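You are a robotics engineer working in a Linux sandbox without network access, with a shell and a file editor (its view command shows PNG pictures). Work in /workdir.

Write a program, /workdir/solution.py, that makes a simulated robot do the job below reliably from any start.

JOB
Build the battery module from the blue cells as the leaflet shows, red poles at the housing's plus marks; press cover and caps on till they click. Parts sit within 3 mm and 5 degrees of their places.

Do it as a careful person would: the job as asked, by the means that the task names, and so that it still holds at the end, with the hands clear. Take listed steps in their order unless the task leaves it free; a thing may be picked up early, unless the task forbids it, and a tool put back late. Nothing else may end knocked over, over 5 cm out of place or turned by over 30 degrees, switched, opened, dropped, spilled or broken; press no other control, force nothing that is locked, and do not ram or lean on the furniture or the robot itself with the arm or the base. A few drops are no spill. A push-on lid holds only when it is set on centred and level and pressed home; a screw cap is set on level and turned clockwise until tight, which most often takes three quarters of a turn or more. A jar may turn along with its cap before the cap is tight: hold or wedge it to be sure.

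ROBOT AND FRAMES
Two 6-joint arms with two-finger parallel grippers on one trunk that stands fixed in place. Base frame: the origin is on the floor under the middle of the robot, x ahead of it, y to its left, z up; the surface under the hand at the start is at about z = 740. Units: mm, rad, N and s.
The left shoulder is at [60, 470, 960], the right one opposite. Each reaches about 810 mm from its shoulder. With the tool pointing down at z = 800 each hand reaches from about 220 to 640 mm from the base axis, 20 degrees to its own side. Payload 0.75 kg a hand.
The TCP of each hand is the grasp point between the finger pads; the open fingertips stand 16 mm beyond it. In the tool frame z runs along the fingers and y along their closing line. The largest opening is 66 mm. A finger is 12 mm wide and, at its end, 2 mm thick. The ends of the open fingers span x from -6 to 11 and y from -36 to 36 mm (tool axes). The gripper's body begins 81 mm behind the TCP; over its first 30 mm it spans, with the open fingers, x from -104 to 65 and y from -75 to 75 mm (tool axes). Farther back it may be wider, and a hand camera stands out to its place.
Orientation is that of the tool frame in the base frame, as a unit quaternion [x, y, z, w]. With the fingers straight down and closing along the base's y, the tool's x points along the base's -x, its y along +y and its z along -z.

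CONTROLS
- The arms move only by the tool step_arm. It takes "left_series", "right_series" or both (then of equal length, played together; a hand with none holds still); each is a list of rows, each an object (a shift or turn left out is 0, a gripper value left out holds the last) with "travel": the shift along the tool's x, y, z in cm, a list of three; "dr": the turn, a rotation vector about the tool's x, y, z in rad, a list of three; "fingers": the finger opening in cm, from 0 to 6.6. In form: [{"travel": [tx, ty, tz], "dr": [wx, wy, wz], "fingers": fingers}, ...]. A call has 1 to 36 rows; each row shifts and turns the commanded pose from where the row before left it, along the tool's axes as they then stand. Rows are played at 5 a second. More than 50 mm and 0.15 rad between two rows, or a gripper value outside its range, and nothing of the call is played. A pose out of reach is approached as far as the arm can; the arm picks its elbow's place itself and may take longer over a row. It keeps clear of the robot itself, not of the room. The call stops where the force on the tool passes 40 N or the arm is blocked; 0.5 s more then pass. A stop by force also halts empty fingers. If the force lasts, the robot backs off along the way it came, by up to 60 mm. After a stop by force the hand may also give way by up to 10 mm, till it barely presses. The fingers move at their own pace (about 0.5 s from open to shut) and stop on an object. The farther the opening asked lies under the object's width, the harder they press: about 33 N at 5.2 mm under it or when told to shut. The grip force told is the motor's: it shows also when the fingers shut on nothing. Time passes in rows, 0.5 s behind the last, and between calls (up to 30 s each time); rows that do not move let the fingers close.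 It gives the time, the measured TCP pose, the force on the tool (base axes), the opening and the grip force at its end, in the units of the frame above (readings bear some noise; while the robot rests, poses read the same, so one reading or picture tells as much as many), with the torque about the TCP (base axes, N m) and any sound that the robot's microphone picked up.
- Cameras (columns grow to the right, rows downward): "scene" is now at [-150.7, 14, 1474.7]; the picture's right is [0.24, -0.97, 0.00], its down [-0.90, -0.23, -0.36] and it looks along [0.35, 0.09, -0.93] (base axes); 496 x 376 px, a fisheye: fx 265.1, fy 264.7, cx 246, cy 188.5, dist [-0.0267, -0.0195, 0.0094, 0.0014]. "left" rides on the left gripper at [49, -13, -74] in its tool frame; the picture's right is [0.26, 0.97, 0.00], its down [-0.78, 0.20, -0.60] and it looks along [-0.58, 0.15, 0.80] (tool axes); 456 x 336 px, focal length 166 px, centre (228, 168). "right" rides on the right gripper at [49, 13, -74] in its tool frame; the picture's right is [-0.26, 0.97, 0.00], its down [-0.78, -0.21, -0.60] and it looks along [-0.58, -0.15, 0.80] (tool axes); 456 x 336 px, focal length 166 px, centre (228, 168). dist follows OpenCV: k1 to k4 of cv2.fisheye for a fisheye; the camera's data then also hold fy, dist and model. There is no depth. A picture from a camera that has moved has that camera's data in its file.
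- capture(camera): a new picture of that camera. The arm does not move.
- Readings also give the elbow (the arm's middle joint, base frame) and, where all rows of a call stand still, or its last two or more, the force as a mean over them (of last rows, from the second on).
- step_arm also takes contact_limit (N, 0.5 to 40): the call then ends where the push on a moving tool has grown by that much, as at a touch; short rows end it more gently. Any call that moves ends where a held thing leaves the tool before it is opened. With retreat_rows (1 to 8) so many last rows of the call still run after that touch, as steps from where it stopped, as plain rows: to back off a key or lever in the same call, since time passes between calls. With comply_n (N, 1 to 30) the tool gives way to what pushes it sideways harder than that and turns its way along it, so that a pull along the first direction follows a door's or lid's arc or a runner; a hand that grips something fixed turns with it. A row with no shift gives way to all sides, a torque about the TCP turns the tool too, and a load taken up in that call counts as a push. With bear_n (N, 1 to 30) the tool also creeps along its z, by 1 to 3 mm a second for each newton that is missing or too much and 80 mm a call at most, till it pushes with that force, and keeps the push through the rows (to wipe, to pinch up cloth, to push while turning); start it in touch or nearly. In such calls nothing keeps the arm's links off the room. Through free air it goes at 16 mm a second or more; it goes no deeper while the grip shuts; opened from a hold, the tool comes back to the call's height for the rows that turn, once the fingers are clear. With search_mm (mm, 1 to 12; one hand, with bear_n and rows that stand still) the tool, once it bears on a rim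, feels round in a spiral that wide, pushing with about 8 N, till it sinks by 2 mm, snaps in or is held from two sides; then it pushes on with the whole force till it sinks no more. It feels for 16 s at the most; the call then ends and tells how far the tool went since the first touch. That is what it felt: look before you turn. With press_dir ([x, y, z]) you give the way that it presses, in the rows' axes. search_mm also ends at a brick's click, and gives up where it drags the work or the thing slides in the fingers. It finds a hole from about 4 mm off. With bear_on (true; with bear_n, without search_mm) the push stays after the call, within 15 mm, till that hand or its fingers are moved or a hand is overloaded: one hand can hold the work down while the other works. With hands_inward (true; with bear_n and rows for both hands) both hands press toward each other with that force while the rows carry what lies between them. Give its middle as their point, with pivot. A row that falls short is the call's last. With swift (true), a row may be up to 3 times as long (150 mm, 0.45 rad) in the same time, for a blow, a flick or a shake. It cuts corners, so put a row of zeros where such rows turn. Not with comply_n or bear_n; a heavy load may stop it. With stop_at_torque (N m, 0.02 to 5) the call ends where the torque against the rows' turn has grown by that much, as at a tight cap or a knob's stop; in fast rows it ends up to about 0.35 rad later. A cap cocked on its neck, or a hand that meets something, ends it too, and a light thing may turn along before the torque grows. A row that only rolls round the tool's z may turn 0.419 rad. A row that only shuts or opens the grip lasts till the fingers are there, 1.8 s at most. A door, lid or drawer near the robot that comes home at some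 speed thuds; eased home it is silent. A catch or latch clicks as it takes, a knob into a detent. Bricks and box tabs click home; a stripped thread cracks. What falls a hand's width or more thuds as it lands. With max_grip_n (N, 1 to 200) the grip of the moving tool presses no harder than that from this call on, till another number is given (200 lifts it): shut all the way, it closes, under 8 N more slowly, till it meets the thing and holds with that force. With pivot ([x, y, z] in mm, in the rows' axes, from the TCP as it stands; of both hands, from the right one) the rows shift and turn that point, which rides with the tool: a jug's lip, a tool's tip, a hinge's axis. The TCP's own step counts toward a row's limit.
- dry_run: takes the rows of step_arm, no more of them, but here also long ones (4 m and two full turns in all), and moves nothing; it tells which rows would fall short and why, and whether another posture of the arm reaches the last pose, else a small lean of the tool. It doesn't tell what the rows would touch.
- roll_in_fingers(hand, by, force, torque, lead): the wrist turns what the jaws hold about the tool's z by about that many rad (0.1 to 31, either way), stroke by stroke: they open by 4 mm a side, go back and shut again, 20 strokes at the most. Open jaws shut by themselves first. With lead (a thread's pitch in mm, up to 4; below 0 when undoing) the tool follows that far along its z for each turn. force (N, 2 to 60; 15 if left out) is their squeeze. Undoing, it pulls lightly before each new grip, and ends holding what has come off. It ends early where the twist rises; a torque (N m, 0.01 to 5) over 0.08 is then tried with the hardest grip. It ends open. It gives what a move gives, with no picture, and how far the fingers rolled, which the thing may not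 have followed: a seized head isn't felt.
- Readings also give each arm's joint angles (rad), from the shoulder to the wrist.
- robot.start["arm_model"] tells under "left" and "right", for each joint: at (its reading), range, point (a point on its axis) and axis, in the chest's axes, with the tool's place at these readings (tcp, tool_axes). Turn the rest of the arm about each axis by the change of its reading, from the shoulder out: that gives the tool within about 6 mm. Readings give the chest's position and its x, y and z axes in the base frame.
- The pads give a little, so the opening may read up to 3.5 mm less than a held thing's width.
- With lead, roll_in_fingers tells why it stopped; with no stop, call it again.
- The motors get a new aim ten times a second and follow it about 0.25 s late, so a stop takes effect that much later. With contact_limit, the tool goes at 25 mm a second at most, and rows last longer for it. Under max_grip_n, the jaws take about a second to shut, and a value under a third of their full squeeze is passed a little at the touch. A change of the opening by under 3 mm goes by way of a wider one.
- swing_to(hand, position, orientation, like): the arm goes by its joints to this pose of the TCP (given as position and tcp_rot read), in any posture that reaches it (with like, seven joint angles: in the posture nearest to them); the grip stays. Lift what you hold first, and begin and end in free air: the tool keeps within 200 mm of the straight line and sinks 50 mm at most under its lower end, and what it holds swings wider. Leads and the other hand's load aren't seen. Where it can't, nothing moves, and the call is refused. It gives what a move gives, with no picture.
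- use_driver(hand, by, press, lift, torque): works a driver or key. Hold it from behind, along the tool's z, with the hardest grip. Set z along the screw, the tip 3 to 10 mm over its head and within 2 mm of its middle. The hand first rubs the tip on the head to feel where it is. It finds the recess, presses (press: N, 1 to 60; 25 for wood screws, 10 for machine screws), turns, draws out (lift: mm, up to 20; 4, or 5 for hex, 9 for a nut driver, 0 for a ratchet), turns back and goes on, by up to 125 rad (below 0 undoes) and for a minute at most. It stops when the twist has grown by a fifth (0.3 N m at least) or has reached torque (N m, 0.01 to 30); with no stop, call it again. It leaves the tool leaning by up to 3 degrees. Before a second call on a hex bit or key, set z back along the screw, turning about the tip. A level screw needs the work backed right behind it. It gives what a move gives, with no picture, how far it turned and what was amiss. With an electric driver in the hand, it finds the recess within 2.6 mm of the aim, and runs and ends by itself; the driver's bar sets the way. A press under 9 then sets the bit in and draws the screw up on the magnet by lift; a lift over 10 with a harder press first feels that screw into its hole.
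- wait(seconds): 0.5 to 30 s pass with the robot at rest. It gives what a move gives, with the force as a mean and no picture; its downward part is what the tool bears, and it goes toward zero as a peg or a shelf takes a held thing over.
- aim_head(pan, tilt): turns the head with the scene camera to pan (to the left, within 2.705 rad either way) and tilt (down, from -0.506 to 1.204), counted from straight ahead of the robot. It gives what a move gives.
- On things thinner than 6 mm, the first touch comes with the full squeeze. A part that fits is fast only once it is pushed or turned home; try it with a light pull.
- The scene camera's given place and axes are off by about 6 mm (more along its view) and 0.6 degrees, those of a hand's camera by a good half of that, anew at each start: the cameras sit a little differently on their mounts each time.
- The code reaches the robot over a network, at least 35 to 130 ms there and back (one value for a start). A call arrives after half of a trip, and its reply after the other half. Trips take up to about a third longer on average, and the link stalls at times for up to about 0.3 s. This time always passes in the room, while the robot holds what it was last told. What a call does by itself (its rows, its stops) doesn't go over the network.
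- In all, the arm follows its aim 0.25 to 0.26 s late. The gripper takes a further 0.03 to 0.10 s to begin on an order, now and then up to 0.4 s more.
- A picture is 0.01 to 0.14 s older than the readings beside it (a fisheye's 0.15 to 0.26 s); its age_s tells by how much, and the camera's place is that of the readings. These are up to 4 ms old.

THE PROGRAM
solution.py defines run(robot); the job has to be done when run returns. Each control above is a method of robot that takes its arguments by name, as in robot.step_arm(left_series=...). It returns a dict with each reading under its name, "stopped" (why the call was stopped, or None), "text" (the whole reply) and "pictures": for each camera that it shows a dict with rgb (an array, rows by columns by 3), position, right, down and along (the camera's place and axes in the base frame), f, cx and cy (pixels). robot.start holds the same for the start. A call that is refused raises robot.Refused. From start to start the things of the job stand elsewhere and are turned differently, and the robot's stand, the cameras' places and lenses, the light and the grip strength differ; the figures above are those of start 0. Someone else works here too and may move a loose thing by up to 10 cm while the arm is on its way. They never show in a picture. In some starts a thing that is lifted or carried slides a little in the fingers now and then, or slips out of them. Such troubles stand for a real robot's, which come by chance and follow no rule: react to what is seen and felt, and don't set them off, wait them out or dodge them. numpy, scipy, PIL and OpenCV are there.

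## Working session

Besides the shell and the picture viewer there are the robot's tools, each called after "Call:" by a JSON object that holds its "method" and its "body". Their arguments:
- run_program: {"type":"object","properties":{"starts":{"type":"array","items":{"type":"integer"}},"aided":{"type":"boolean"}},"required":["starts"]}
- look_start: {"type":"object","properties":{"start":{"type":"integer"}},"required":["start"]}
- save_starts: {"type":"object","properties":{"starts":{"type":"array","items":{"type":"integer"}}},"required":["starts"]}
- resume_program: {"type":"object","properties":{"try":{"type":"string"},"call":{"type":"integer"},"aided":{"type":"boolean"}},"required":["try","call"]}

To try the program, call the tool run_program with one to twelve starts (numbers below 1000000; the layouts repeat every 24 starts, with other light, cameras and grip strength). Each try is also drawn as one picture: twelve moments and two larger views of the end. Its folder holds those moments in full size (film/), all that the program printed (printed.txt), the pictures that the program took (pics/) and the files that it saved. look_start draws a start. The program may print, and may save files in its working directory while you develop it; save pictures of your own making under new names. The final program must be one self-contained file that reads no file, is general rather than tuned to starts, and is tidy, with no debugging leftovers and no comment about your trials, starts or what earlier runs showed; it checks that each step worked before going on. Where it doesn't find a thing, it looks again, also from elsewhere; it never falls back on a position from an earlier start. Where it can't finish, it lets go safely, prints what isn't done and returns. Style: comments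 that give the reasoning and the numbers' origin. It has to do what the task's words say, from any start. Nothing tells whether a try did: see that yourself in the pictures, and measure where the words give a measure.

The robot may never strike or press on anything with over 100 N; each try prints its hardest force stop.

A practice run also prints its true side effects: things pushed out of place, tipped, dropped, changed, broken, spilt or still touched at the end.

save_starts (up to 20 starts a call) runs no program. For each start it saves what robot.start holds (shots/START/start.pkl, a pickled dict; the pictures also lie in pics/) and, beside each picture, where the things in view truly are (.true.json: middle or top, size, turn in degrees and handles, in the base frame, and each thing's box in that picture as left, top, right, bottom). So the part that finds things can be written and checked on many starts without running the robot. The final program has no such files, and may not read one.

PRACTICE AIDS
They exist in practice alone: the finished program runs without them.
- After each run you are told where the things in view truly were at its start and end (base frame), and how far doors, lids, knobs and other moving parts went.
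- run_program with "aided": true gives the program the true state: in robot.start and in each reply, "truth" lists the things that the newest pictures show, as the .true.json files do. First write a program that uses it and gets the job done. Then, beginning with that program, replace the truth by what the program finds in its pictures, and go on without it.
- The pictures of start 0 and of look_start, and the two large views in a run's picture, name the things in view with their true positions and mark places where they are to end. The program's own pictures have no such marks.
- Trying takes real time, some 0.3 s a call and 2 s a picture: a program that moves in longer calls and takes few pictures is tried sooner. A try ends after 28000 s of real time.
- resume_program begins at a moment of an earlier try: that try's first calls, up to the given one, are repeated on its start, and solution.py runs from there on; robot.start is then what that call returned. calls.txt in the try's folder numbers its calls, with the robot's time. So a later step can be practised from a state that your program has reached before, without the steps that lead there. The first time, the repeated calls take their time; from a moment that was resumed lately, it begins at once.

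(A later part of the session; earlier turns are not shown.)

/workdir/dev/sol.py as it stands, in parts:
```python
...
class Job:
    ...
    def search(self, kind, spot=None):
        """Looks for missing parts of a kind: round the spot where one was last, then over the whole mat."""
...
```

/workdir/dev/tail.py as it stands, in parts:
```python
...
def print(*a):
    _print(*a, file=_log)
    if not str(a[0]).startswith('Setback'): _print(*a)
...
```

```bash
cd /workdir; cat dev/tail.py dev/head.py dev/rep.py dev/tr.sh; cat dev/t13.py dev/t15.py dev/tplan.py; ls dev runs | head -120
```

```text
# ---- dev only
import time, pickle, os, re
np.set_printoptions(precision=1, suppress=True, linewidth=200)
_log = open('trace.txt', 'w', buffering=1); _print = print; _n = [0]; _job = [None]; _truth = [[]]; _calls = [0]; _H = [None]
_NAME = {'blue cell': CELL, 'module housing': HOUSING, 'busbar carrier': CARRIER, 'copper strap': COPPER_STRAP, 'silver strap': SILVER_STRAP, 'busbar cover': COVER, 'red pole cap': RED_CAP, 'black pole cap': BLACK_CAP}
def print(*a):
    _print(*a, file=_log)
    if not str(a[0]).startswith('Setback'): _print(*a)
def _t(*a): _print(*a, file=_log)
def note(*a):
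    def f(x):
        if isinstance(x, Leg): return f"{x.part.kind.name} {x.part.middle.round()} up{x.part.pose[2,2]:.2f} {x.side} cost {x.cost:.1f} home {x.home} stop {None if x.stop is None else x.stop[:2,3].round()} rough {x.grasp.rough} w{x.grasp.width} lean {np.degrees(np.arccos(-(x.part.pose@x.grasp.poses[0])[2,2])):.0f}"
        return f'{x:.2f}' if isinstance(x, float) else x
    _t('' if a[0].isupper() else '  ', *map(f, a))
def _wrap(cls, name, after):
    f = getattr(cls, name)
    def g(self, *a, **k):
        r = f(self, *a, **k); after(self, r, *a, **k); return r
    setattr(cls, name, g)
class _Robot:
    def __init__(s, r): s.r = r; s.start = r.start; s.Refused = r.Refused
    def __getattr__(s, name):
        def g(**k):
            r = getattr(s.r, name)(**k); _calls[0] += 1
            if name == 'capture':
                _truth[0] = r.get('truth', []); s.data = r['pictures'][k['camera']]
                for t in _truth[0]:
                    if t['name'] == 'module housing': _H[0] = t
            return r
        return g
def _call(s, r, rows, **o):
    o = {k: v for k, v in o.items() if k != 'press_dir'}
    extra = [k + ':' + str(v) for k, v in s.reply.items() if k not in _keys and k not in ('truth', 'stopped', 'text', 'pictures') and 'allow a turn' not in k and 'mean force' not in k and 'stops so far' not in k]
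    _t(f"    {'CALL' if r or extra or o else 'call'}#{_calls[0]} t{s.reply['time_s']:.0f} {s.side[0]} n{len(rows)} {o or ''} gap{s.gap:.1f} F{np.round(s.reply[s.side+'_ft_force']).astype(int)} {r or ''} {extra or ''}")
_text = [0]
_wrap(Arm, 'call', _call)
def _play(s, r, path, pace, *a, **k):
    e = s.tool[:3, 3] - s.world.tool(s.side, path[-1])[:3, 3]
    _t(f"      miss {e.round(1)} q {((s.joints-path[-1])*1e3).round(1)} way {s.ways.round(1)} fr [{s.friction:.2f}] at {s.joints.round(3).tolist()} aim {s.aim.round(4).tolist()}")
_wrap(Arm, 'play', _play)
_wrap(Arm, 'learn', lambda s, r, *a: r or _t('   UNEXPLAINED miss', (a[0]*1e3).round()))
def _overlay(w, p, k=2):
    im = cv2.resize(p.rgb, None, fx=k, fy=k, interpolation=cv2.INTER_CUBIC); sc = w.scene(p)
    for i in range(len(w.things)):
        for u in p.project(apply(sc[i][1], p.outline(sc, i)[0])): cv2.circle(im, tuple(np.round(((u+.5)*k-.5)*4).astype(int)), 3, (255, 255, 0), -1, cv2.LINE_AA, 2)
    return im
def _state(w):
    return dict(things=[(t.kind.name, t.pose, t.slots, t.hand, t.built_in) for t in w.things], errors=dict(w.errors), mounts=dict(w.mounts), seen_at=dict(w.seen_at), cov=w.covariance.copy(), mat=w.mat.solids[0])
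_obs = World.observe
def _observe(s, p, *a, **k):
    r = _obs(s, p, *a, **k); s.last = p, r; s.seen = getattr(s, 'seen', []) + [r]; return r
World.observe = _observe
def _true(w, part, tool=None):
    c = [t for t in _truth[0] if _NAME.get(t['name']) is part.kind]
    if not c or not _H[0]: return ''
    pose = part.pose if tool is None else tool @ part.pose
    m = apply(inv(w.housing.pose) @ pose, part.kind.shape.middle[None])[0]
    H = shift((*_H[0]['centre'][:2], 746)) @ turn(Z, _H[0]['yaw'] * DEG)
    q = apply(inv(H), np.array([t['centre'] for t in c], float)); i = np.linalg.norm(q - m, axis=1).argmin()
    return f"true {q[i].round(1)} yaw {(c[i]['yaw']-_H[0]['yaw']+90)%180-90:.0f} tilt {c[i]['tilt']} err {(m-q[i]).round(1)}"
_lk = Job.look
def _look(s, arm, part, *a, **k):
    w = s.world; st = _state(w); before = part.pose; pal = (arm.palette.mat, arm.palette.level); _n[0] += 1
    w.seen = []; r = _lk(s, arm, part, *a, **k); p, ag = w.last
    d = untwist(inv(before) @ part.pose); data = dict(s.robot.data); data['rgb'] = cv2.imencode('.png', data['rgb'])[1]
    pickle.dump(dict(st, part=w.things.index(part), side=arm.side, data=data, palette=pal, truth=_truth[0], H=_H[0], reply={k: v for k, v in arm.reply.items() if k not in ('truth', 'pictures', 'text')}), open(f'snap{_n[0]:03d}.pkl', 'wb'))
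    _t(f"    look#{_n[0]} {part.kind.name} held={bool(part.hand)} ok={r} pres {w.presence(part,[p]):.2f} agree {'/'.join('%.2f' % a.get(part,-1) for a in w.seen)} d {d[:3].round(1)} {(d[3:]/DEG).round(1)} {_true(w, part, arm.tool if part.hand else None)}")
    cv2.imwrite(f'look{_n[0]:03d}.jpg', _overlay(w, p)[..., ::-1], [cv2.IMWRITE_JPEG_QUALITY, 85])
    return r
Job.look = _look
def _survey(s, r):
    pickle.dump(_state(s.world), open('survey.pkl', 'wb'))
    _t('SURVEY', [(k.name[:6], len(s.world.all_of(k))) for k in PARTS if len(s.world.all_of(k)) != k.count], s.world.things[0].middle.round(), 'cpu %.0f' % time.process_time())
_wrap(Job, 'survey', _survey)
def _search(s, r, kind, spot=None):
    _t('SEARCHED', kind.name, spot, '->', [(t.middle.round().tolist(), round(t.pose[2, 2], 2)) for t in s.world.all_of(kind) if not t.built_in], 'missing' * s.world.missing(kind), _true(s.world, s.world.things[-1]))
_wrap(Job, 'search', _search)
_run = run
def run(robot):
    global _keys
    _keys = set(robot.start)
    try: _run(_Robot(robot))
    except Exception:
        import traceback; _t(traceback.format_exc()); _print('CRASH', traceback.format_exc()[-150:])
    finally: _t('END cpu %.0f calls %d' % (time.process_time(), _calls[0]))
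import os; os.environ["OMP_NUM_THREADS"]=os.environ["OPENBLAS_NUM_THREADS"]="1"
def rep(f,*pairs):
    f='/workdir/src/'+f.replace('.py','')+'.py';s=open(f).read()
    for a,b in pairs:
        assert s.count(a)==1,(f,a,s.count(a))
        s=s.replace(a,b)
    open(f,'w').write(s)
def cut(f,a,b,new):
    f='/workdir/src/'+f.replace('.py','')+'.py';s=open(f).read()
    assert s.count(a)==1,(a,s.count(a));i=s.index(a);j=s.index(b,i) if b else len(s)
    open(f,'w').write(s[:i]+new+s[j:])
#!/bin/bash
# tr.sh dir [pattern] : trace without calls
grep -v -E "^      miss|^    call|\]  \[.stops so far:[^,]*, the hardest at [0-9]* N.\]$" /workdir/runs/$1/trace.txt | cut -c1-${2:-200}
from tplan import *
for s,xy in ((59,(575,17)),(61,(575,44)),(71,(604,-8))):
    w=world(s);part=min(w.things,key=lambda t:np.linalg.norm(t.middle[:2]-xy));print(s,part.kind.name,part.middle.round(),w.housing.middle.round(),part.pose[:3,:3].round(2).tolist())
    for wo in ([],w.all_of(CELL)):
        rel=w.relief(part,*wo);t0=time.time()
        G=grasps_of(part)
        for side in SIDES:
            c=effort(w,rel,side,G[-1],part.pose[None])[:,0];k=np.argsort(c)[:5];T=part.pose@G[-1].poses[k[0]]
            P=hand_points(15,25);room=rel.clearance(apply(T,P));m=np.where(P[:,2]<-10,room,99).argmin()
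            print('  ',side,c[k].round(),'z',T[:3,2].round(2),'roll %.2f'%T[2,1],'st %.2f'%strain(w.joints(side,T)),P[m],room[m])
        print('  t %.1f'%(time.time()-t0))
from snap import *
from scipy.spatial import cKDTree
def dense(gap):
    back,ac,outer,sign=grid(np.arange(0,88,4),np.linspace(-1,1,7),(0,1),both(1)).T
    th=np.where(outer,np.minimum(2.5+.44*back,26),.1*back);w=np.interp(back,(0,62,70,88),(5.5,29,22,20))
    F=np.c_[3.5+ac*w,sign*(gap/2+th),16.3-back]
    return np.vstack([F,grid(np.linspace(-17,17,5),np.linspace(-75,75,31),(-72,-84,-96)),grid((45,54,63),np.linspace(0,24,4),(-72,-80,-90)),grid((45,54,63),-np.linspace(0,24,4),(-72,-80,-90)),
      grid(np.linspace(-118,-30,12),np.linspace(-22,22,6),(-92,-115,-137)),disc(0,0,35,np.arange(-135,-240,-10),12)])
def cloud(rel,c):
    o=grid(np.arange(-200,200,1.),np.arange(-250,250,1.))+c[:2].round();h=rel.height(o).reshape(400,500).astype(float)
    lo=cv2.erode(h,np.ones((3,3)));P=[np.c_[o,h.ravel()][(h>740).ravel()]]
    for z in range(741,860,1):
        m=((h>z)&(lo<z)).ravel();P.append(np.c_[o[m],np.full(m.sum(),z)])
    return cKDTree(np.vstack(P))
rng=np.random.default_rng(0)
import sys,ast,re
from mont import mont
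run,n,call=sys.argv[1],int(sys.argv[2]),sys.argv[3]
s,w,p,part=load(f'/workdir/runs/{run}/snap{n:03d}.pkl');w.measure(part,p)
L=open(f'/workdir/runs/{run}/trace.txt').read().split('\n');i=next(i for i,l in enumerate(L) if f'#{call} t' in l)
q=np.array(ast.literal_eval(re.search(r' at (\[.*?\]) aim',L[i+1])[1]));gap=float(re.search(r'gap([\d.]+)',L[i])[1])
T=w.tool(p.camera,q);P=dense(gap);W=apply(T,P)
for t in w.things:
    if np.linalg.norm(t.middle[:2]-T[:2,3])<220:
        rel=Relief([t]);d,_=cloud(rel,T[:3,3]).query(W);k=d.argmin();print(t.kind.name,t.middle,'up %.2f'%t.pose[2,2],'%.1f'%d[k],P[k],W[k])
print([(t['name'],t['centre'],t['tilt']) for t in s['truth'] if np.linalg.norm(np.array(t['centre'][:2])-T[:2,3])<200])
mont([overlay(w,p,2)],1,'/tmp/m.png')
from tsurvey import *
KN={k.name:k for k in FIXTURES+PARTS}
def world(s):
    D=pickle.load(open(f'/tmp/w{s}.pkl','rb'));w=World();w.errors=D[-1];w.mat=Shape([(D[-2],MAT)])
    for n,p in D[:-3]: w.add(KN[n],p)
    return w
def steps(H):
    S=[(CELL,[shift((SLOTS[k],0,4))@turn(Z,np.pi*(k%2))],112) for k in (0,2,4,1,3,5)]+[(CARRIER,[shift((0,0,94))],25)]
    two=lambda x,y:[shift((x,y,98.7))@turn(Z,a) for a in(0,np.pi)]
    S+=[(COPPER_STRAP,two(x,y),25) for x,y in((-60,16),(0,16),(60,16),(-30,-16),(30,-16))]+[(SILVER_STRAP,two(x,-16),25) for x in(-90,90)]
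    S+=[(COVER,two(0,0),25)]+[(k,[shift((x,-16,101))@turn(Z,a*DEG) for a in range(0,360,20)],25) for k,x in((RED_CAP,-105),(BLACK_CAP,105))]
    return [(k,H@np.array(g),l) for k,g,l in S]
def tag(l):
    g=l.grasp.poses[0]
    return l.side[0]+('%d'%round(np.degrees(np.arccos(np.clip(-g[2,2],-1,1)))) if l.home else '' if l.stop is not None else '?')+('~' if l.grasp.rough else "x" if abs(g[0,1])>.9 and 'cap' not in l.part.kind.name else '')
if __name__=='__main__':
  for s in eval(sys.argv[1]):
    w=world(s);H=w.all_of(HOUSING)[0].pose;t0=time.time();o=[];S=steps(H)
    module=[Thing(k,g[0],None) for k,g,l in S]
    for part in sorted([t for t in w.things if t.kind in PARTS and t.kind is not CELL],key=lambda t:t.kind in SMALL):
        later=Relief([t for t in w.things if t is not part and t.kind is not CELL and (t.kind is not CARRIER)]+module)
        c=min(effort(w,later,side,g,part.pose[None]).min() for side in SIDES for g in GRASPS[part.kind] if not g.rough)
        if c>=6:
            k,goals,lift=[x for x in S if x[0] is part.kind][0]
            l=plan(w,part,goals,lift,Relief([t for t in w.things if t is not part]+module))
            o.append(f'[{k.name[:3]}{part.middle[:2].round().astype(int)} {c:.0f} {tag(l)}:{l.cost:.0f}'+('!!]' if l.cost>=HOPELESS else ']'))
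            if l.cost<DARING and l.stop is not None: part.pose=l.stop
    for kind,goals,lift in S:
        parts=[t for t in w.all_of(kind) if not t.built_in];txt=''
        if not parts: o.append('none');continue
        for leg in range(5):
            part=min(parts,key=lambda p:plan(w,p,goals,lift,stops=()).cost);l=plan(w,part,goals,lift)
            if leg==0: c0=l.cost;p0=part.middle
            txt+=tag(l)
            if l.stop is None or l.cost>=HOPELESS: break
            part.pose=l.stop;parts=[part]
        part.pose=goals[0];part.built_in=True
        o.append(f'{txt}' + (f':{c0:.0f}' if c0>15 else '')+(f'!!{kind.name}{p0.round()}' if c0>=HOPELESS else ''))
    print(s,H[:2,3].round(),'%.0fs'%(time.time()-t0),' '.join(o),flush=True)
dev:
__pycache__
all.sh
cm.py
cm2.py
cm3.py
col1.py
col2.py
col3.py
col4.py
colours.pkl
e1.py
em.py
em2.py
ex.py
exp_limit.py
f3.pkl
fit1.pkl
fit2.py
fitall.py
fitall2.py
fitfinger.py
fr.py
fr2.py
fr3.py
fr4.py
grip1.py
head.py
kin.py
lay.py
m.py
models0.py
mont.py
mount.pkl
ortho.py
p2_1.pkl
p2_14.pkl
p2_29.pkl
p2_4.pkl
p2_5.pkl
p2_8.pkl
p2a.txt
p2b.txt
pics.py
plot.py
prep.py
prep2.py
rect.py
rep.py
show.py
snap.py
sol.py
sol_old.py
survey_run.py
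t1.py
t10.py
t11.py
t12.py
t13.py
t14.py
t15.py
t16.py
t17.py
t2.py
t3.py
t4.py
t5.py
t6.py
t7.py
t8.py
t9.py
tail.py
tcol.py
tcover.py
thouse.py
tleaf.py
tlook.py
tmount.py
tplan.py
tr.sh
tsurvey.py
vis0.py

runs:
002_start1
004_start3
005_start11
006_start27
006_start3
007_start1
007_start14
007_start29
007_start4
007_start5
007_start8
008_start4
009_start4
010_start48
010_start49
010_start50
010_start51
010_start52
010_start53
010_start54
010_start55
010_start56
010_start57
010_start58
010_start59
011_start60
011_start61
011_start62
011_start63
011_start64
011_start65
011_start66
011_start67
011_start68
011_start69
011_start70
```

```bash
cd /workdir; ls runs | tail -50 | tr '\n' ' '; echo; for d in runs/01[3-8]_*; do n=$(grep -c "" $d/trace.txt 2>/dev/null); echo "$d $(grep -E "Setback" $d/trace.txt | sed 's/Setback: the //' | cut -c1-44 | sort | uniq -c | sort -rn | head -4 | tr -s ' ' | tr '\n' ';')"; done
```

```text
010_start53 010_start54 010_start55 010_start56 010_start57 010_start58 010_start59 011_start60 011_start61 011_start62 011_start63 011_start64 011_start65 011_start66 011_start67 011_start68 011_start69 011_start70 011_start71 012_start4 013_start72 013_start76 014_start100 014_start101 014_start102 014_start103 014_start96 014_start97 014_start98 014_start99 015_start4 016_start104 016_start105 016_start106 016_start107 016_start108 016_start109 017_start3 018_start120 018_start121 018_start122 018_start123 018_start128 018_start131 018_start133 018_start134 018_start135 018_start136 018_start141 018_start143 
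runs/013_start72 
runs/013_start76 
runs/014_start100  8 Setback: a move was refused: row 1 steps far; 1 silver strap is not where it was; 1 silver strap doesn't sit in the hand as it s; 1 Setback: something is in the way of the righ;
runs/014_start101  11 Setback: a move was refused: row 1 steps far; 2 Setback: something is in the way of the left; 1 Setback: something is in the way of the righ; 1 <run_path>.Setback: a move was refused: row ;
runs/014_start102  9 Setback: a move was refused: row 1 steps far; 4 Setback: something is in the way of the left; 1 cell does not sit in its place; 1 <run_path>.Setback: a move was refused: row ;
runs/014_start103  11 Setback: something is in the way of the left;
runs/014_start96  6 Setback: a move was refused: row 1 steps far; 2 silver strap doesn't sit in the hand as it s; 1 cell does not sit in its place; 1 Setback: stopped in row 6 (left hand): the f;
runs/014_start97  7 Setback: stopped in row 3 (left hand): the f; 1 copper strap is not where it was; 1 copper strap can't be reached; 1 Setback: stopped in row 2 (left hand): the f;
runs/014_start98  7 Setback: a move was refused: row 10 steps fa; 4 silver strap doesn't sit in the hand as it s; 4 Setback: something is in the way of the righ; 1 cell doesn't sit in the hand as it should;
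runs/014_start99  10 Setback: something is in the way of the left; 1 silver strap doesn't sit in the hand as it s; 1 cell does not sit in its place; 1 carrier doesn't sit in the hand as it should;
runs/015_start4 
runs/016_start104  10 Setback: no copper strap is to be seen; 1 cell doesn't sit in the hand as it should;
runs/016_start105  3 Setback: no black cap is to be seen; 1 copper strap is not where it was;
runs/016_start106  1 cell does not go into its place; 1 carrier lies otherwise than was thought;
runs/016_start107 
runs/016_start108  1 carrier lies otherwise than was thought; 1 carrier doesn't sit in the hand as it should; 1 carrier did not stay where it was put; 1 Setback: stopped in row 9 (right hand): the ;
runs/016_start109  6 red cap can't be reached; 2 red cap is not where it was; 2 fingers shut to 0.0 mm, not on the red cap;
runs/017_start3 
runs/018_start120 
runs/018_start121  1 silver strap is not where it was;
runs/018_start122 
runs/018_start123  2 Setback: stopped in row 7 (left hand): the h;
runs/018_start128  6 Setback: no carrier is to be seen; 4 carrier did not stay where it was put; 2 carrier lies otherwise than was thought; 2 carrier doesn't sit in the hand as it should;
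runs/018_start131 
runs/018_start133  16 red cap can't be reached; 3 fingers don't get down to the red cap;
runs/018_start134  15 Setback: no carrier is to be seen; 1 Setback: stopped in row 7 (left hand): the h; 1 Setback: stopped in row 26 (right hand): the;
runs/018_start135  1 copper strap can't be built in as it is held; 1 cell doesn't sit in the hand as it should; 1 Setback: stopped in row 8 (left hand): the h;
runs/018_start136 
runs/018_start141  1 cell does not sit in its place;
runs/018_start143  17 copper strap can't be reached; 3 fingers don't get down to the copper strap; 1 cell does not sit in its place;grep: runs/015_start4/trace.txt: No such file or directory
grep: runs/017_start3/trace.txt: No such file or directory
```

```bash
cd /workdir; grep -h -E "left the|slid|slip" runs/01[6-8]_*/trace.txt | cut -c1-220 | head -30; for r in 018_start134 018_start128; do echo $r; grep -n -E "carrier" runs/$r/trace.txt | cut -c1-190 | head -12; done
```

```text
    CALL#195 t440 r n22  gap0.0 F[8 6 2] stopped in row 9 (right hand): the held thing left the tool; the commanded pose is now the measured one ['stopped in row 9 (right hand):the held thing left the tool; the commanded
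Setback: stopped in row 9 (right hand): the held thing left the tool; the commanded pose is now the measured one
    CALL#232 t543 r n17  gap0.0 F[10  8  3] stopped in row 12 (right hand): the held thing left the tool; the commanded pose is now the measured one ['heard:thud', 'stopped in row 12 (right hand):the held thing left the 
Setback: stopped in row 12 (right hand): the held thing left the tool; the commanded pose is now the measured one
    CALL#107 t247 l n7  gap0.0 F[-2  0  0] stopped in row 7 (left hand): the held thing left the tool; the commanded pose is now the measured one ['stopped in row 7 (left hand):the held thing left the tool; the commanded
Setback: stopped in row 7 (left hand): the held thing left the tool; the commanded pose is now the measured one
    CALL#119 t278 l n7  gap0.0 F[-1  0  0] stopped in row 7 (left hand): the held thing left the tool; the commanded pose is now the measured one ['stopped in row 7 (left hand):the held thing left the tool; the commanded
Setback: stopped in row 7 (left hand): the held thing left the tool; the commanded pose is now the measured one
    CALL#146 t369 l n7  gap0.0 F[-4  2  0] stopped in row 7 (left hand): the held thing left the tool; the commanded pose is now the measured one ['stops so far:1, the hardest at 40 N', 'stopped in row 7 (left hand):the 
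Setback: stopped in row 7 (left hand): the held thing left the tool; the commanded pose is now the measured one
    CALL#206 t500 r n27  gap0.0 F[-2 -3 -3] stopped in row 26 (right hand): the held thing left the tool; the commanded pose is now the measured one ['stops so far:1, the hardest at 40 N', 'stopped in row 26 (right hand)
Setback: stopped in row 26 (right hand): the held thing left the tool; the commanded pose is now the measured one
    CALL#170 t404 l n21  gap0.0 F[-14  -6   2] stopped in row 8 (left hand): the held thing left the tool; the commanded pose is now the measured one ['stopped in row 8 (left hand):the held thing left the tool; the comma
Setback: stopped in row 8 (left hand): the held thing left the tool; the commanded pose is now the measured one
018_start134
321: LEG carrier [ 421. -434.  751.] up1.00 right cost 2.4 home True stop None rough False w58.4 lean 12
324:    look#52 carrier held=False ok=True pres 0.93 agree 0.88 d [-0.5 -0.1 -1. ] [-1.5  0.4 -0.1] true [444. -12.   3.] yaw -85 tilt 0 err [0.9 0.2 1.3]
330:    look#53 carrier held=True ok=True pres 0.91 agree 0.74 d [ 0.   0.  -1.3] [ 0.1 -0.4  0.1] true [444. -11.  47.] yaw -85 tilt 0 err [ 1.3 -0.1  0.8]
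391: DOUBT carrier [338.3 697.  735.6] 0.09 -0.17
392:SEARCHED carrier [430.2   4.4   0. ] -> [] missing true [15.  0. 55.] yaw 0 tilt 0 err [ 0.8  0.2 -0.3]
431:SEARCHED carrier None -> [] missing true [15.  0. 55.] yaw 0 tilt 0 err [ 0.8  0.1 -0.3]
432:Setback: no carrier is to be seen
473:SEARCHED carrier None -> [] missing true [15.  0. 55.] yaw 0 tilt 0 err [ 0.8  0.1 -0.3]
474:Setback: no carrier is to be seen
525: DOUBT carrier [447.5 668.2 748.5] 0.29 -0.36
533: DOUBT carrier [377.4 669.3 750.1] -0.23 -0.24
534:SEARCHED carrier None -> [] missing true [15.  0. 55.] yaw 0 tilt 0 err [ 0.8  0.1 -0.3]
018_start128
246: LEG carrier [333. -62. 750.] up1.00 left cost 12.1 home False stop [303. 387.] rough False w58.4 lean 13
250:    look#41 carrier held=False ok=True pres 0.56 agree 0.00/0.67 d [-10.6  27.4   0.1] [ 2.9 -1.3 -0. ] true [  92. -183.    3.] yaw -1 tilt 0 err [30.2  0.3 -0.2]
251:Setback: the carrier lies otherwise than was thought
252: LEG carrier [306. -72. 749.] up1.00 right cost 5.6 home True stop None rough False w58.4 lean 29
258:    look#42 carrier held=False ok=True pres 0.84 agree 0.54 d [-0.   0.4  0.5] [ 0.5  1.3 -0.1] true [  92. -183.    3.] yaw -1 tilt 0 err [30.1 -0.   0.3]
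264:    look#43 carrier held=True ok=True pres 0.66 agree 0.45 d [ 1.8 -0.3  0.4] [-0.5 -0.3  0. ] true [  91. -181.   47.] yaw -1 tilt 0 err [29.1 -1.5  1.1]
268:    look#44 carrier held=True ok=True pres 0.52 agree 0.37 d [ 0.2  0.  -0. ] [-0.2  0.   0.1] true [ 31.   1. 128.] yaw 0 tilt 0 err [-29.8   0.2   0.5]
272:    look#45 carrier held=True ok=False pres 0.52 agree 0.09 d [0. 0. 0.] [0. 0. 0.] true [ 29.   1. 108.] yaw 0 tilt 3 err [-29.8   0.6   1.3]
273:Setback: the carrier doesn't sit in the hand as it should
276:    look#46 carrier held=True ok=False pres 0.73 agree 0.12 d [0. 0. 0.] [0. 0. 0.] true [434. -64.  47.] yaw 55 tilt 3 err [-17.6 -23.6   1.3]
282:    look#47 carrier held=False ok=False pres 0.66 agree 0.14 d [0. 0. 0.] [0. 0. 0.] true [431. -63.  14.] yaw 55 tilt 14 err [-14.8 -24.4   0.5]
283:Setback: the carrier did not stay where it was put
```

```bash
cd /workdir; sed -n 321,345p runs/018_start134/trace.txt | cut -c1-170 | grep -v "^      miss"; for d in runs/018_*; do grep -A28 -m1 "LEG carrier" $d/trace.txt | grep -E "down|misfit|searched" | tr '\n' ' ' | cut -c1-200; echo; done; grep -B12 -A3 "held thing left" runs/016_start108/trace.txt | grep -v "^      miss" | cut -c1-170
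```

```text
 LEG carrier [ 421. -434.  751.] up1.00 right cost 2.4 home True stop None rough False w58.4 lean 12
    CALL#200 t488 r n20  gap66.0 F[ 9  2 -3]  ['stops so far:1, the hardest at 40 N']
    look#52 carrier held=False ok=True pres 0.93 agree 0.88 d [-0.5 -0.1 -1. ] [-1.5  0.4 -0.1] true [444. -12.   3.] yaw -85 tilt 0 err [0.9 0.2 1.3]
    CALL#202 t490 r n7  gap66.0 F[1 0 4]  ['stops so far:1, the hardest at 40 N']
    CALL#203 t491 r n2  gap57.0 F[2 0 4]  ['stops so far:1, the hardest at 40 N']
    CALL#204 t493 r n7  gap57.0 F[ 1  0 -6]  ['stops so far:1, the hardest at 40 N']
    look#53 carrier held=True ok=True pres 0.91 agree 0.74 d [ 0.   0.  -1.3] [ 0.1 -0.4  0.1] true [444. -11.  47.] yaw -85 tilt 0 err [ 1.3 -0.1  0.8]
    CALL#206 t500 r n27  gap0.0 F[-2 -3 -3] stopped in row 26 (right hand): the held thing left the tool; the commanded pose is now the measured one ['stops so far:1, the
Setback: stopped in row 26 (right hand): the held thing left the tool; the commanded pose is now the measured one
    CALL#207 t504 r n20  gap66.0 F[ 5 10 -2]  ['stops so far:1, the hardest at 40 N']
    CALL#209 t509 r n22  gap66.0 F[ -8 -13  -2]  ['stops so far:1, the hardest at 40 N']
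    CALL#210 t514 r n22  gap66.0 F[-10 -12  -2]  ['stops so far:1, the hardest at 40 N']
    CALL#212 t521 r n30  gap66.0 F[ -8 -11  -2]  ['stops so far:1, the hardest at 40 N']
    CALL#213 t528 r n30  gap66.0 F[-12 -12  -4]  ['stops so far:1, the hardest at 40 N']
    CALL#215 t535 r n29  gap66.0 F[ 5 -1  2]  ['stops so far:1, the hardest at 40 N']
    CALL#216 t540 l n21  gap66.0 F[-5  5 -1]  ['stops so far:1, the hardest at 40 N']
   down [ 0.5  1.2 -0. ]    held misfit 0.43    misfit 0.33 [-0.7  0.7  0.4] 

   down [1.3 1.4 1.4]    held misfit 0.32    misfit 0.26 [-0.9  0.8 -0.1] 

   down [-0.3  1.4  1.9]    held misfit 0.74    misfit 0.35 [-0.5 -0.2  0.9] 


   down [1.7 0.5 6.3] 

   down [ 0.8 -0.2 -0. ]    held misfit 0.30    misfit 0.12 [-0.2  0.3  0. ] 

   down [0.1 1.  0.1]    held misfit 0.18    misfit 0.20 [-0.4  0.6  0.2] 


   down [-0.1  0.5  0.8]    held misfit 0.19    misfit 0.19 [-0.6 -0.3  0.3] 

   down [0.2 0.8 0.1]    held misfit 0.26    misfit 0.21 [-0.6  0.4  0.1] 


   down [ 0.4 -0.3  0.2]    held misfit 0.22    misfit 0.25 [-0.1  0.7 -0.2] 

   misfit 0.32 [-0.4  0.9  0.8]
 LEG carrier [ 553. -318.  762.] up1.00 right cost 2.3 stop None rough False w58.4 lean 12
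    call#188 t427 r n14  gap66.0 F[2 1 4]  
    look#51 carrier held=False ok=True pres 0.88 agree 0.57 d [ 0.3 -0.1 -0.1] [-0.5  0.1  0.1] true [278.  56.  15.] yaw 0 tilt 0 err [-1.2  0.2  0.6]
    call#190 t429 r n7  gap66.0 F[3 1 2]  
    call#191 t430 r n2  gap57.2 F[8 4 6]  
    call#192 t432 r n7  gap57.2 F[ 3  2 -6]  
    look#52 carrier held=True ok=True pres 0.83 agree 0.76 d [ 0.1 -0.   0.2] [ 0.  -0.2 -0.1] true [278.  55.  60.] yaw 0 tilt 0 err [-1.3  0.7  0.6]
    call#194 t438 r n22  gap57.2 F[-8 -6 -2]  
    CALL#195 t440 r n22  gap0.0 F[8 6 2] stopped in row 9 (right hand): the held thing left the tool; the commanded pose is now the measured one ['stopped in row 9 (right
Setback: stopped in row 9 (right hand): the held thing left the tool; the commanded pose is now the measured one
    call#196 t444 r n15  gap65.8 F[13 12  2]  
    call#198 t451 r n30  gap65.8 F[13 11  1]  
--
SEARCHED carrier [ 339.6 -155.8  750.7] -> [([335.0, -135.0, 751.0], np.float64(1.0))]  true [  92. -159.    3.] yaw 8 tilt 0 err [ 0.2 -0.9  2. ]
 LEG carrier [ 335. -135.  751.] up1.00 right cost 2.7 stop None rough False w58.4 lean 13
    call#226 t533 r n9  gap66.0 F[0 2 4]  
    look#58 carrier held=False ok=True pres 0.93 agree 0.85 d [ 0.1  0.1 -1.7] [-2.4 -0.6 -0.4] true [  92. -159.    3.] yaw 8 tilt 0 err [ 0.1 -0.3  0.4]
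    call#228 t536 r n7  gap65.8 F[-5 -4  7]  
    call#229 t537 r n2  gap57.2 F[-3 -3  6]  
    call#230 t539 r n7  gap57.2 F[ 0  0 -7]  
    look#59 carrier held=True ok=True pres 0.90 agree 0.70 d [-0.1  0.1 -0.4] [ 0.2  0.1 -0. ] true [  92. -159.   47.] yaw 8 tilt 0 err [-0.4  0.5 -0.2]
    CALL#232 t543 r n17  gap0.0 F[10  8  3] stopped in row 12 (right hand): the held thing left the tool; the commanded pose is now the measured one ['heard:thud', 'stopp
Setback: stopped in row 12 (right hand): the held thing left the tool; the commanded pose is now the measured one
    call#233 t547 r n19  gap65.8 F[-2 -3  0]  
    call#235 t553 r n25  gap65.8 F[-5 -4  0]  
```

```bash
cd /workdir; grep -h "held=True" runs/01[468]_*/trace.txt | awk '{print}' | python3 -c "
import sys,re
import numpy as np
for l in sys.stdin:
    m=re.search(r' d \[(.*?)\] \[(.*?)\]',l)
    d=np.array(m[1].split(),float)
    if np.abs(d).max()>2.8 and 'ok=True' in l: print(l.strip()[:175])
"
```

```text
look#87 silver strap held=True ok=True pres 0.49 agree 0.58 d [ 12.7 -11.7   4.2] [ 0.2 14.   7.1] true [-135. -170.   42.] yaw -51 tilt 8 err [-6.5  6.   6.6]
look#12 cell held=True ok=True pres 1.24 agree 0.71 d [-1.3 -0.1 -6.5] [-0.2  0.8  0.4] true [448. 140.  78.] yaw 60 tilt 1 err [-0.8 -1.7  0.3]
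look#16 cell held=True ok=True pres 0.94 agree 0.55 d [ 0.8  0.8 -5.2] [ 0.1 -0.4  0.9] true [-15.   4. 158.] yaw 1 tilt 1 err [-0.5 -0.8  1.1]
look#28 cell held=True ok=True pres 0.91 agree 0.78 d [-0.4 -2.7 -4.5] [-1.6  0.4  0.6] true [-41.   0. 158.] yaw 0 tilt 3 err [-2.9  1.5  2.8]
look#14 cell held=True ok=True pres 1.13 agree 0.70 d [-8.9 -1.4  1.2] [ 0.6  5.2 -1.5] true [-367.  125.   87.] yaw 9 tilt 1 err [-3.3 -0.   1.5]
look#23 cell held=True ok=True pres 0.87 agree 0.64 d [ 0.5  2.5 -3.8] [ 1.5 -0.3 -0.1] true [-221. -166.   79.] yaw -78 tilt 5 err [ 0.7 -0.5  0.9]
look#44 cell held=True ok=True pres 1.09 agree 0.62 d [-1.1  3.4 -0.5] [0.8 1.1 0.2] true [ 15.   0. 101.] yaw 0 tilt 1 err [ 0.2  0.7 -1.3]
look#47 cell held=True ok=True pres 1.05 agree 0.68 d [-3.4  1.2  1.5] [ 0.6  2.7 -0.3] true [75.  0. 55.] yaw 1 tilt 0 err [ 0.8 -1.1  0.9]
look#91 silver strap held=True ok=True pres 0.59 agree 0.42 d [18.5 -2.8  0.5] [-2.5  9.7  9.4] true [ -89. -164.   51.] yaw 82 tilt 27 err [-0.5 -9.2 -5.4]
look#46 copper strap held=True ok=True pres 0.85 agree 0.71 d [-2.  -4.4  0.1] [-5.6  1.6  0.8] true [ 137. -168.   42.] yaw -85 tilt 7 err [ 0.2 -0.1 -1. ]
look#59 copper strap held=True ok=True pres 0.70 agree 0.59 d [-6.9  2.3  3. ] [-3.4 -1.7  1.3] true [ -1.  17. 105.] yaw 0 tilt 3 err [ 2.5 -1.8 -0.6]
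look#6 cell held=True ok=True pres 1.24 agree 0.68 d [ 3.4 -2.9  0.4] [-5.4  2.1 -0.4] true [203. -66.  91.] yaw 53 tilt 7 err [-0.7 -0.6  1.2]
look#111 silver strap held=True ok=True pres 0.92 agree 0.69 d [ 14.8 -11.    0.8] [-6.9 -2.4 -0.8] true [-320. -165.   45.] yaw -21 tilt 2 err [-0.6 -1.7  1.1]
look#118 silver strap held=True ok=True pres 0.85 agree 0.78 d [14.3 -9.7  1.5] [-8.4 -2.3  3.3] true [-112. -120.   45.] yaw -58 tilt 9 err [-0.5 -0.7  0.3]
look#88 copper strap held=True ok=True pres 0.88 agree 0.80 d [ 0.3  3.6 -0.3] [-0.7  0.  -0.2] true [269.  59.  44.] yaw 9 tilt 1 err [-0.6  1.1 -0.9]
look#101 silver strap held=True ok=True pres 0.92 agree 0.81 d [-12.9   9.1   1.7] [-3.4  0.4 -5.5] true [ 112. -169.   50.] yaw -82 tilt 9 err [-1.7  2.1 -2.4]
look#25 cell held=True ok=True pres 1.21 agree 0.78/0.80 d [-1.5  0.5 -4.9] [ 0.4  1.3 -0.2] true [-43.  -1. 162.] yaw 0 tilt 1 err [ 0.3 -0.6 -0.2]
look#37 cell held=True ok=True pres 0.62 agree 0.46/0.68 d [ 7.2  3.7 -8. ] [ 1.9 -4.4  0.5] true [-284. -177.   80.] yaw -47 tilt 2 err [-2.2  1.8  0. ]
look#41 cell held=True ok=True pres 1.53 agree 0.35/0.77 d [ 2.8 -0.3 -5.7] [-0.1 -1.9 -0.4] true [ 76.   1. 163.] yaw 0 tilt 3 err [-1.5 -0.5 -0. ]
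look#2 copper strap held=True ok=True pres 0.85 agree 0.00/0.59 d [-3.6  1.   4.8] [  0.4 -13.7   3.3] true [-41. 122.  40.] yaw 70 tilt 4 err [ 3.6 -0.2  2.5]
look#41 cell held=True ok=True pres 1.11 agree 0.80 d [-3.1 -0.9 -0.1] [-0.6  1.8  0. ] true [15.  0. 55.] yaw 0 tilt 1 err [ 1.5  1.7 -0.4]
look#107 black cap held=True ok=True pres 0.92 agree 0.73/0.88 d [-1.2  0.1  2.9] [-2.9 -3.3  7.1] true [-248.  138.   50.] yaw -11 tilt 0 err [-0.6  3.7 -1.1]
look#19 cell held=True ok=True pres 0.35 agree 0.76/0.70 d [-0.3  3.4  1.7] [ 3.4  0.3 -0.1] true [45.  1. 55.] yaw 0 tilt 0 err [ 1.  -1.8  1.9]
look#95 copper strap held=True ok=True pres 0.81 agree 0.19/0.63 d [-4.2 -0.2  1.8] [-4.5  1.9  1. ] true [248.  55.  46.] yaw -68 tilt 0 err [ 0.7  1.9 -1. ]
look#114 cover held=True ok=True pres 0.97 agree 0.29/0.86 d [-4.2 -8.1  0.4] [-8.1 -0.3  7.1] true [ 94. 136.  45.] yaw -11 tilt 0 err [-0.8 -0.7 -1. ]
look#115 cover held=True ok=True pres 0.97 agree 0.92 d [-1.7  3.7 -1.4] [ 0.7 -0.3 -3.5] true [389. -86.  46.] yaw -11 tilt 2 err [0.9 0.1 0.8]
look#33 cell held=True ok=True pres 1.17 agree 0.06/0.74 d [  3.5   2.8 -10.1] [ 1.8 -2.5  0.1] true [  25. -164.   81.] yaw -2 tilt 1 err [-1.  -0.7 -0.9]
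look#43 cell held=True ok=True pres 1.60 agree 0.57/0.72 d [ 1.7  1.1 -3.9] [ 0.5 -0.   5. ] true [  -9. -161.   86.] yaw 66 tilt 0 err [ 0.   1.7 -0.9]
look#77 copper strap held=True ok=True pres 0.82 agree 0.76/0.90 d [5.  0.3 0.8] [-1.9 -3.  -0.9] true [-64.  88.  45.] yaw -1 tilt 9 err [ 4.6  1.5 -0.3]
look#3 cell held=True ok=True pres 0.96 agree 0.42/0.72 d [ 0.1 -0.2 -4.7] [-0.1 -0.   0.7] true [-75.   1. 162.] yaw 0 tilt 1 err [ 0.6 -0.   0.6]
look#5 cell held=True ok=True pres -0.42 agree 0.66 d [ 3.2 -0.3 -0.3] [-0.1 -2.6  0.3] true [-75.   1.  55.] yaw 0 tilt 1 err [-0.5 -1.   0.6]
look#7 cell held=True ok=True pres 0.85 agree 0.65/0.72 d [-1.  -1.  -4.3] [-0.7  0.7 -0.1] true [-76.  -1. 162.] yaw 0 tilt 0 err [ 0.1  0.4 -0.8]
look#26 cell held=True ok=True pres 1.25 agree 0.81 d [ 3.6  0.3 -1.4] [ 0.2 -1.6  0.2] true [-305.  -88.   96.] yaw 0 tilt 1 err [-0.7  0.2 -0.5]
look#54 carrier held=True ok=True pres 0.91 agree 0.07/0.60 d [9.4 0.7 4. ] [   8.    -0.2 -178.7] true [ 427. -140.   43.] yaw 74 tilt 162 err [ 3.  -1.6 13.2]
look#2 copper strap held=True ok=True pres 0.85 agree 0.00/0.06/0.18 d [ 2.6 -2.6  8.4] [-13.6 -41.8 -43.5] true [ 73. 115.  45.] yaw -43 tilt 2 err [-1.3  2.3  6. ]
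look#3 copper strap held=True ok=True pres 0.82 agree 0.16/0.39 d [-3.7  0.5  0.3] [ -8.5   7.4 -32.5] true [351.   6.  53.] yaw -29 tilt 13 err [ 5.  -2.   4.5]
look#6 copper strap held=True ok=True pres 0.84 agree 0.57/0.84 d [4.  0.4 3.1] [ 0.4 -7.4 -2. ] true [-62.  89.  47.] yaw -14 tilt 19 err [3.2 0.5 0.2]
look#11 cell held=True ok=True pres 1.23 agree 0.90 d [ 5.7 -0.  -1.3] [ 0.  -4.   0.6] true [-73.   0. 165.] yaw 1 tilt 4 err [ 0.1 -0.  -0. ]
look#36 cell held=True ok=True pres 1.37 agree 0.56/0.83 d [-0.2  0.6 -6.7] [0.4 0.2 0.7] true [ 136. -159.   83.] yaw -7 tilt 0 err [ 0.9 -1.3 -0.1]
look#2 copper strap held=True ok=True pres 0.90 agree 0.08/0.82 d [-0.4 -4.8 -1.8] [-4.4 -5.8 -0.7] true [308. 255.  46.] yaw 5 tilt 8 err [1.8 3.1 0.8]
look#23 cell held=True ok=True pres 0.29 agree 0.48/0.23 d [ 1.   4.  -0.2] [ 3.7 -0.7 -0.1] true [45.  8. 97.] yaw -1 tilt 13 err [ 1.  -4.3 -2.3]
look#24 cell held=True ok=True pres 0.42 agree 0.68 d [-0.5  7.   0.6] [4.2 0.4 0. ] true [ 43.  10. 118.] yaw -1 tilt 13 err [ 1.3 -1.3 -1.5]
look#25 cell held=True ok=True pres 0.68 agree 0.40/0.53 d [-4.6 14.9  3.6] [11.2  3.7 -0.2] true [48.  5. 96.] yaw 0 tilt 14 err [ 0.8 -0.2 -0.4]
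look#37 cell held=True ok=True pres 0.58 agree 0.77 d [ 3.7 -0.9 -1.9] [-0.4 -2.2 -0.6] true [-271.  -23.   95.] yaw 66 tilt 0 err [3.2 2.3 0.4]
look#38 cell held=True ok=True pres 1.18 agree 0.85 d [-4.2  0.  -0.2] [0.  2.7 0.9] true [ 17.  -2. 165.] yaw 1 tilt 3 err [0.2 0.9 0.1]
look#31 cell held=True ok=True pres 0.30 agree 0.81/0.74 d [-2.9  3.8 -2.5] [ 2.6  1.9 -0.5] true [-183.  -78.   70.] yaw 1 tilt 67 err [ 2.  0. -0.]
look#43 cell held=True ok=True pres 1.58 agree 0.88/0.87 d [-5.2 -3.8 -0.8] [-4.2  2.3  9.5] true [-458.  171.   50.] yaw 64 tilt 90 err [-0.5  0.6  2.3]
look#47 cell held=True ok=True pres 1.60 agree 0.53/0.86 d [-2.2  0.3 -6.2] [ 0.1  1.6 -0.1] true [-428.  134.   83.] yaw 31 tilt 1 err [-0.6 -1.2  1.5]
look#2 copper strap held=True ok=True pres 0.85 agree 0.12/0.86 d [ 0.2 -7.9  2.8] [-14.   -1.5   0.9] true [ 88. 106.  45.] yaw -84 tilt 18 err [-0.2  0.5 -0. ]
look#42 cell held=True ok=True pres 1.09 agree 0.83 d [-2.9  1.2 -2.1] [0.8 2.1 0.4] true [74.  1. 99.] yaw 0 tilt 0 err [ 1.4  1.2 -0.9]
look#5 cell held=True ok=True pres 0.98 agree 0.73 d [ 2.9 -0.4 -0.9] [-0.2 -1.8  0.2] true [-249.  -37.   95.] yaw -50 tilt 0 err [ 0.1  1.  -1.4]
look#39 cell held=True ok=True pres 1.10 agree 0.40/0.60 d [-0.3 12.   2.5] [ 8.5 -0.4 -7. ] true [-258.  275.   91.] yaw 25 tilt 6 err [-0.9  1.7 -0.5]
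look#43 cell held=True ok=True pres 1.24 agree 0.83 d [ 1.6 -0.9 -6.8] [-0.6 -1.5  0.2] true [ -24. -182.   83.] yaw -84 tilt 2 err [ 0.5  0.2 -0.3]
```

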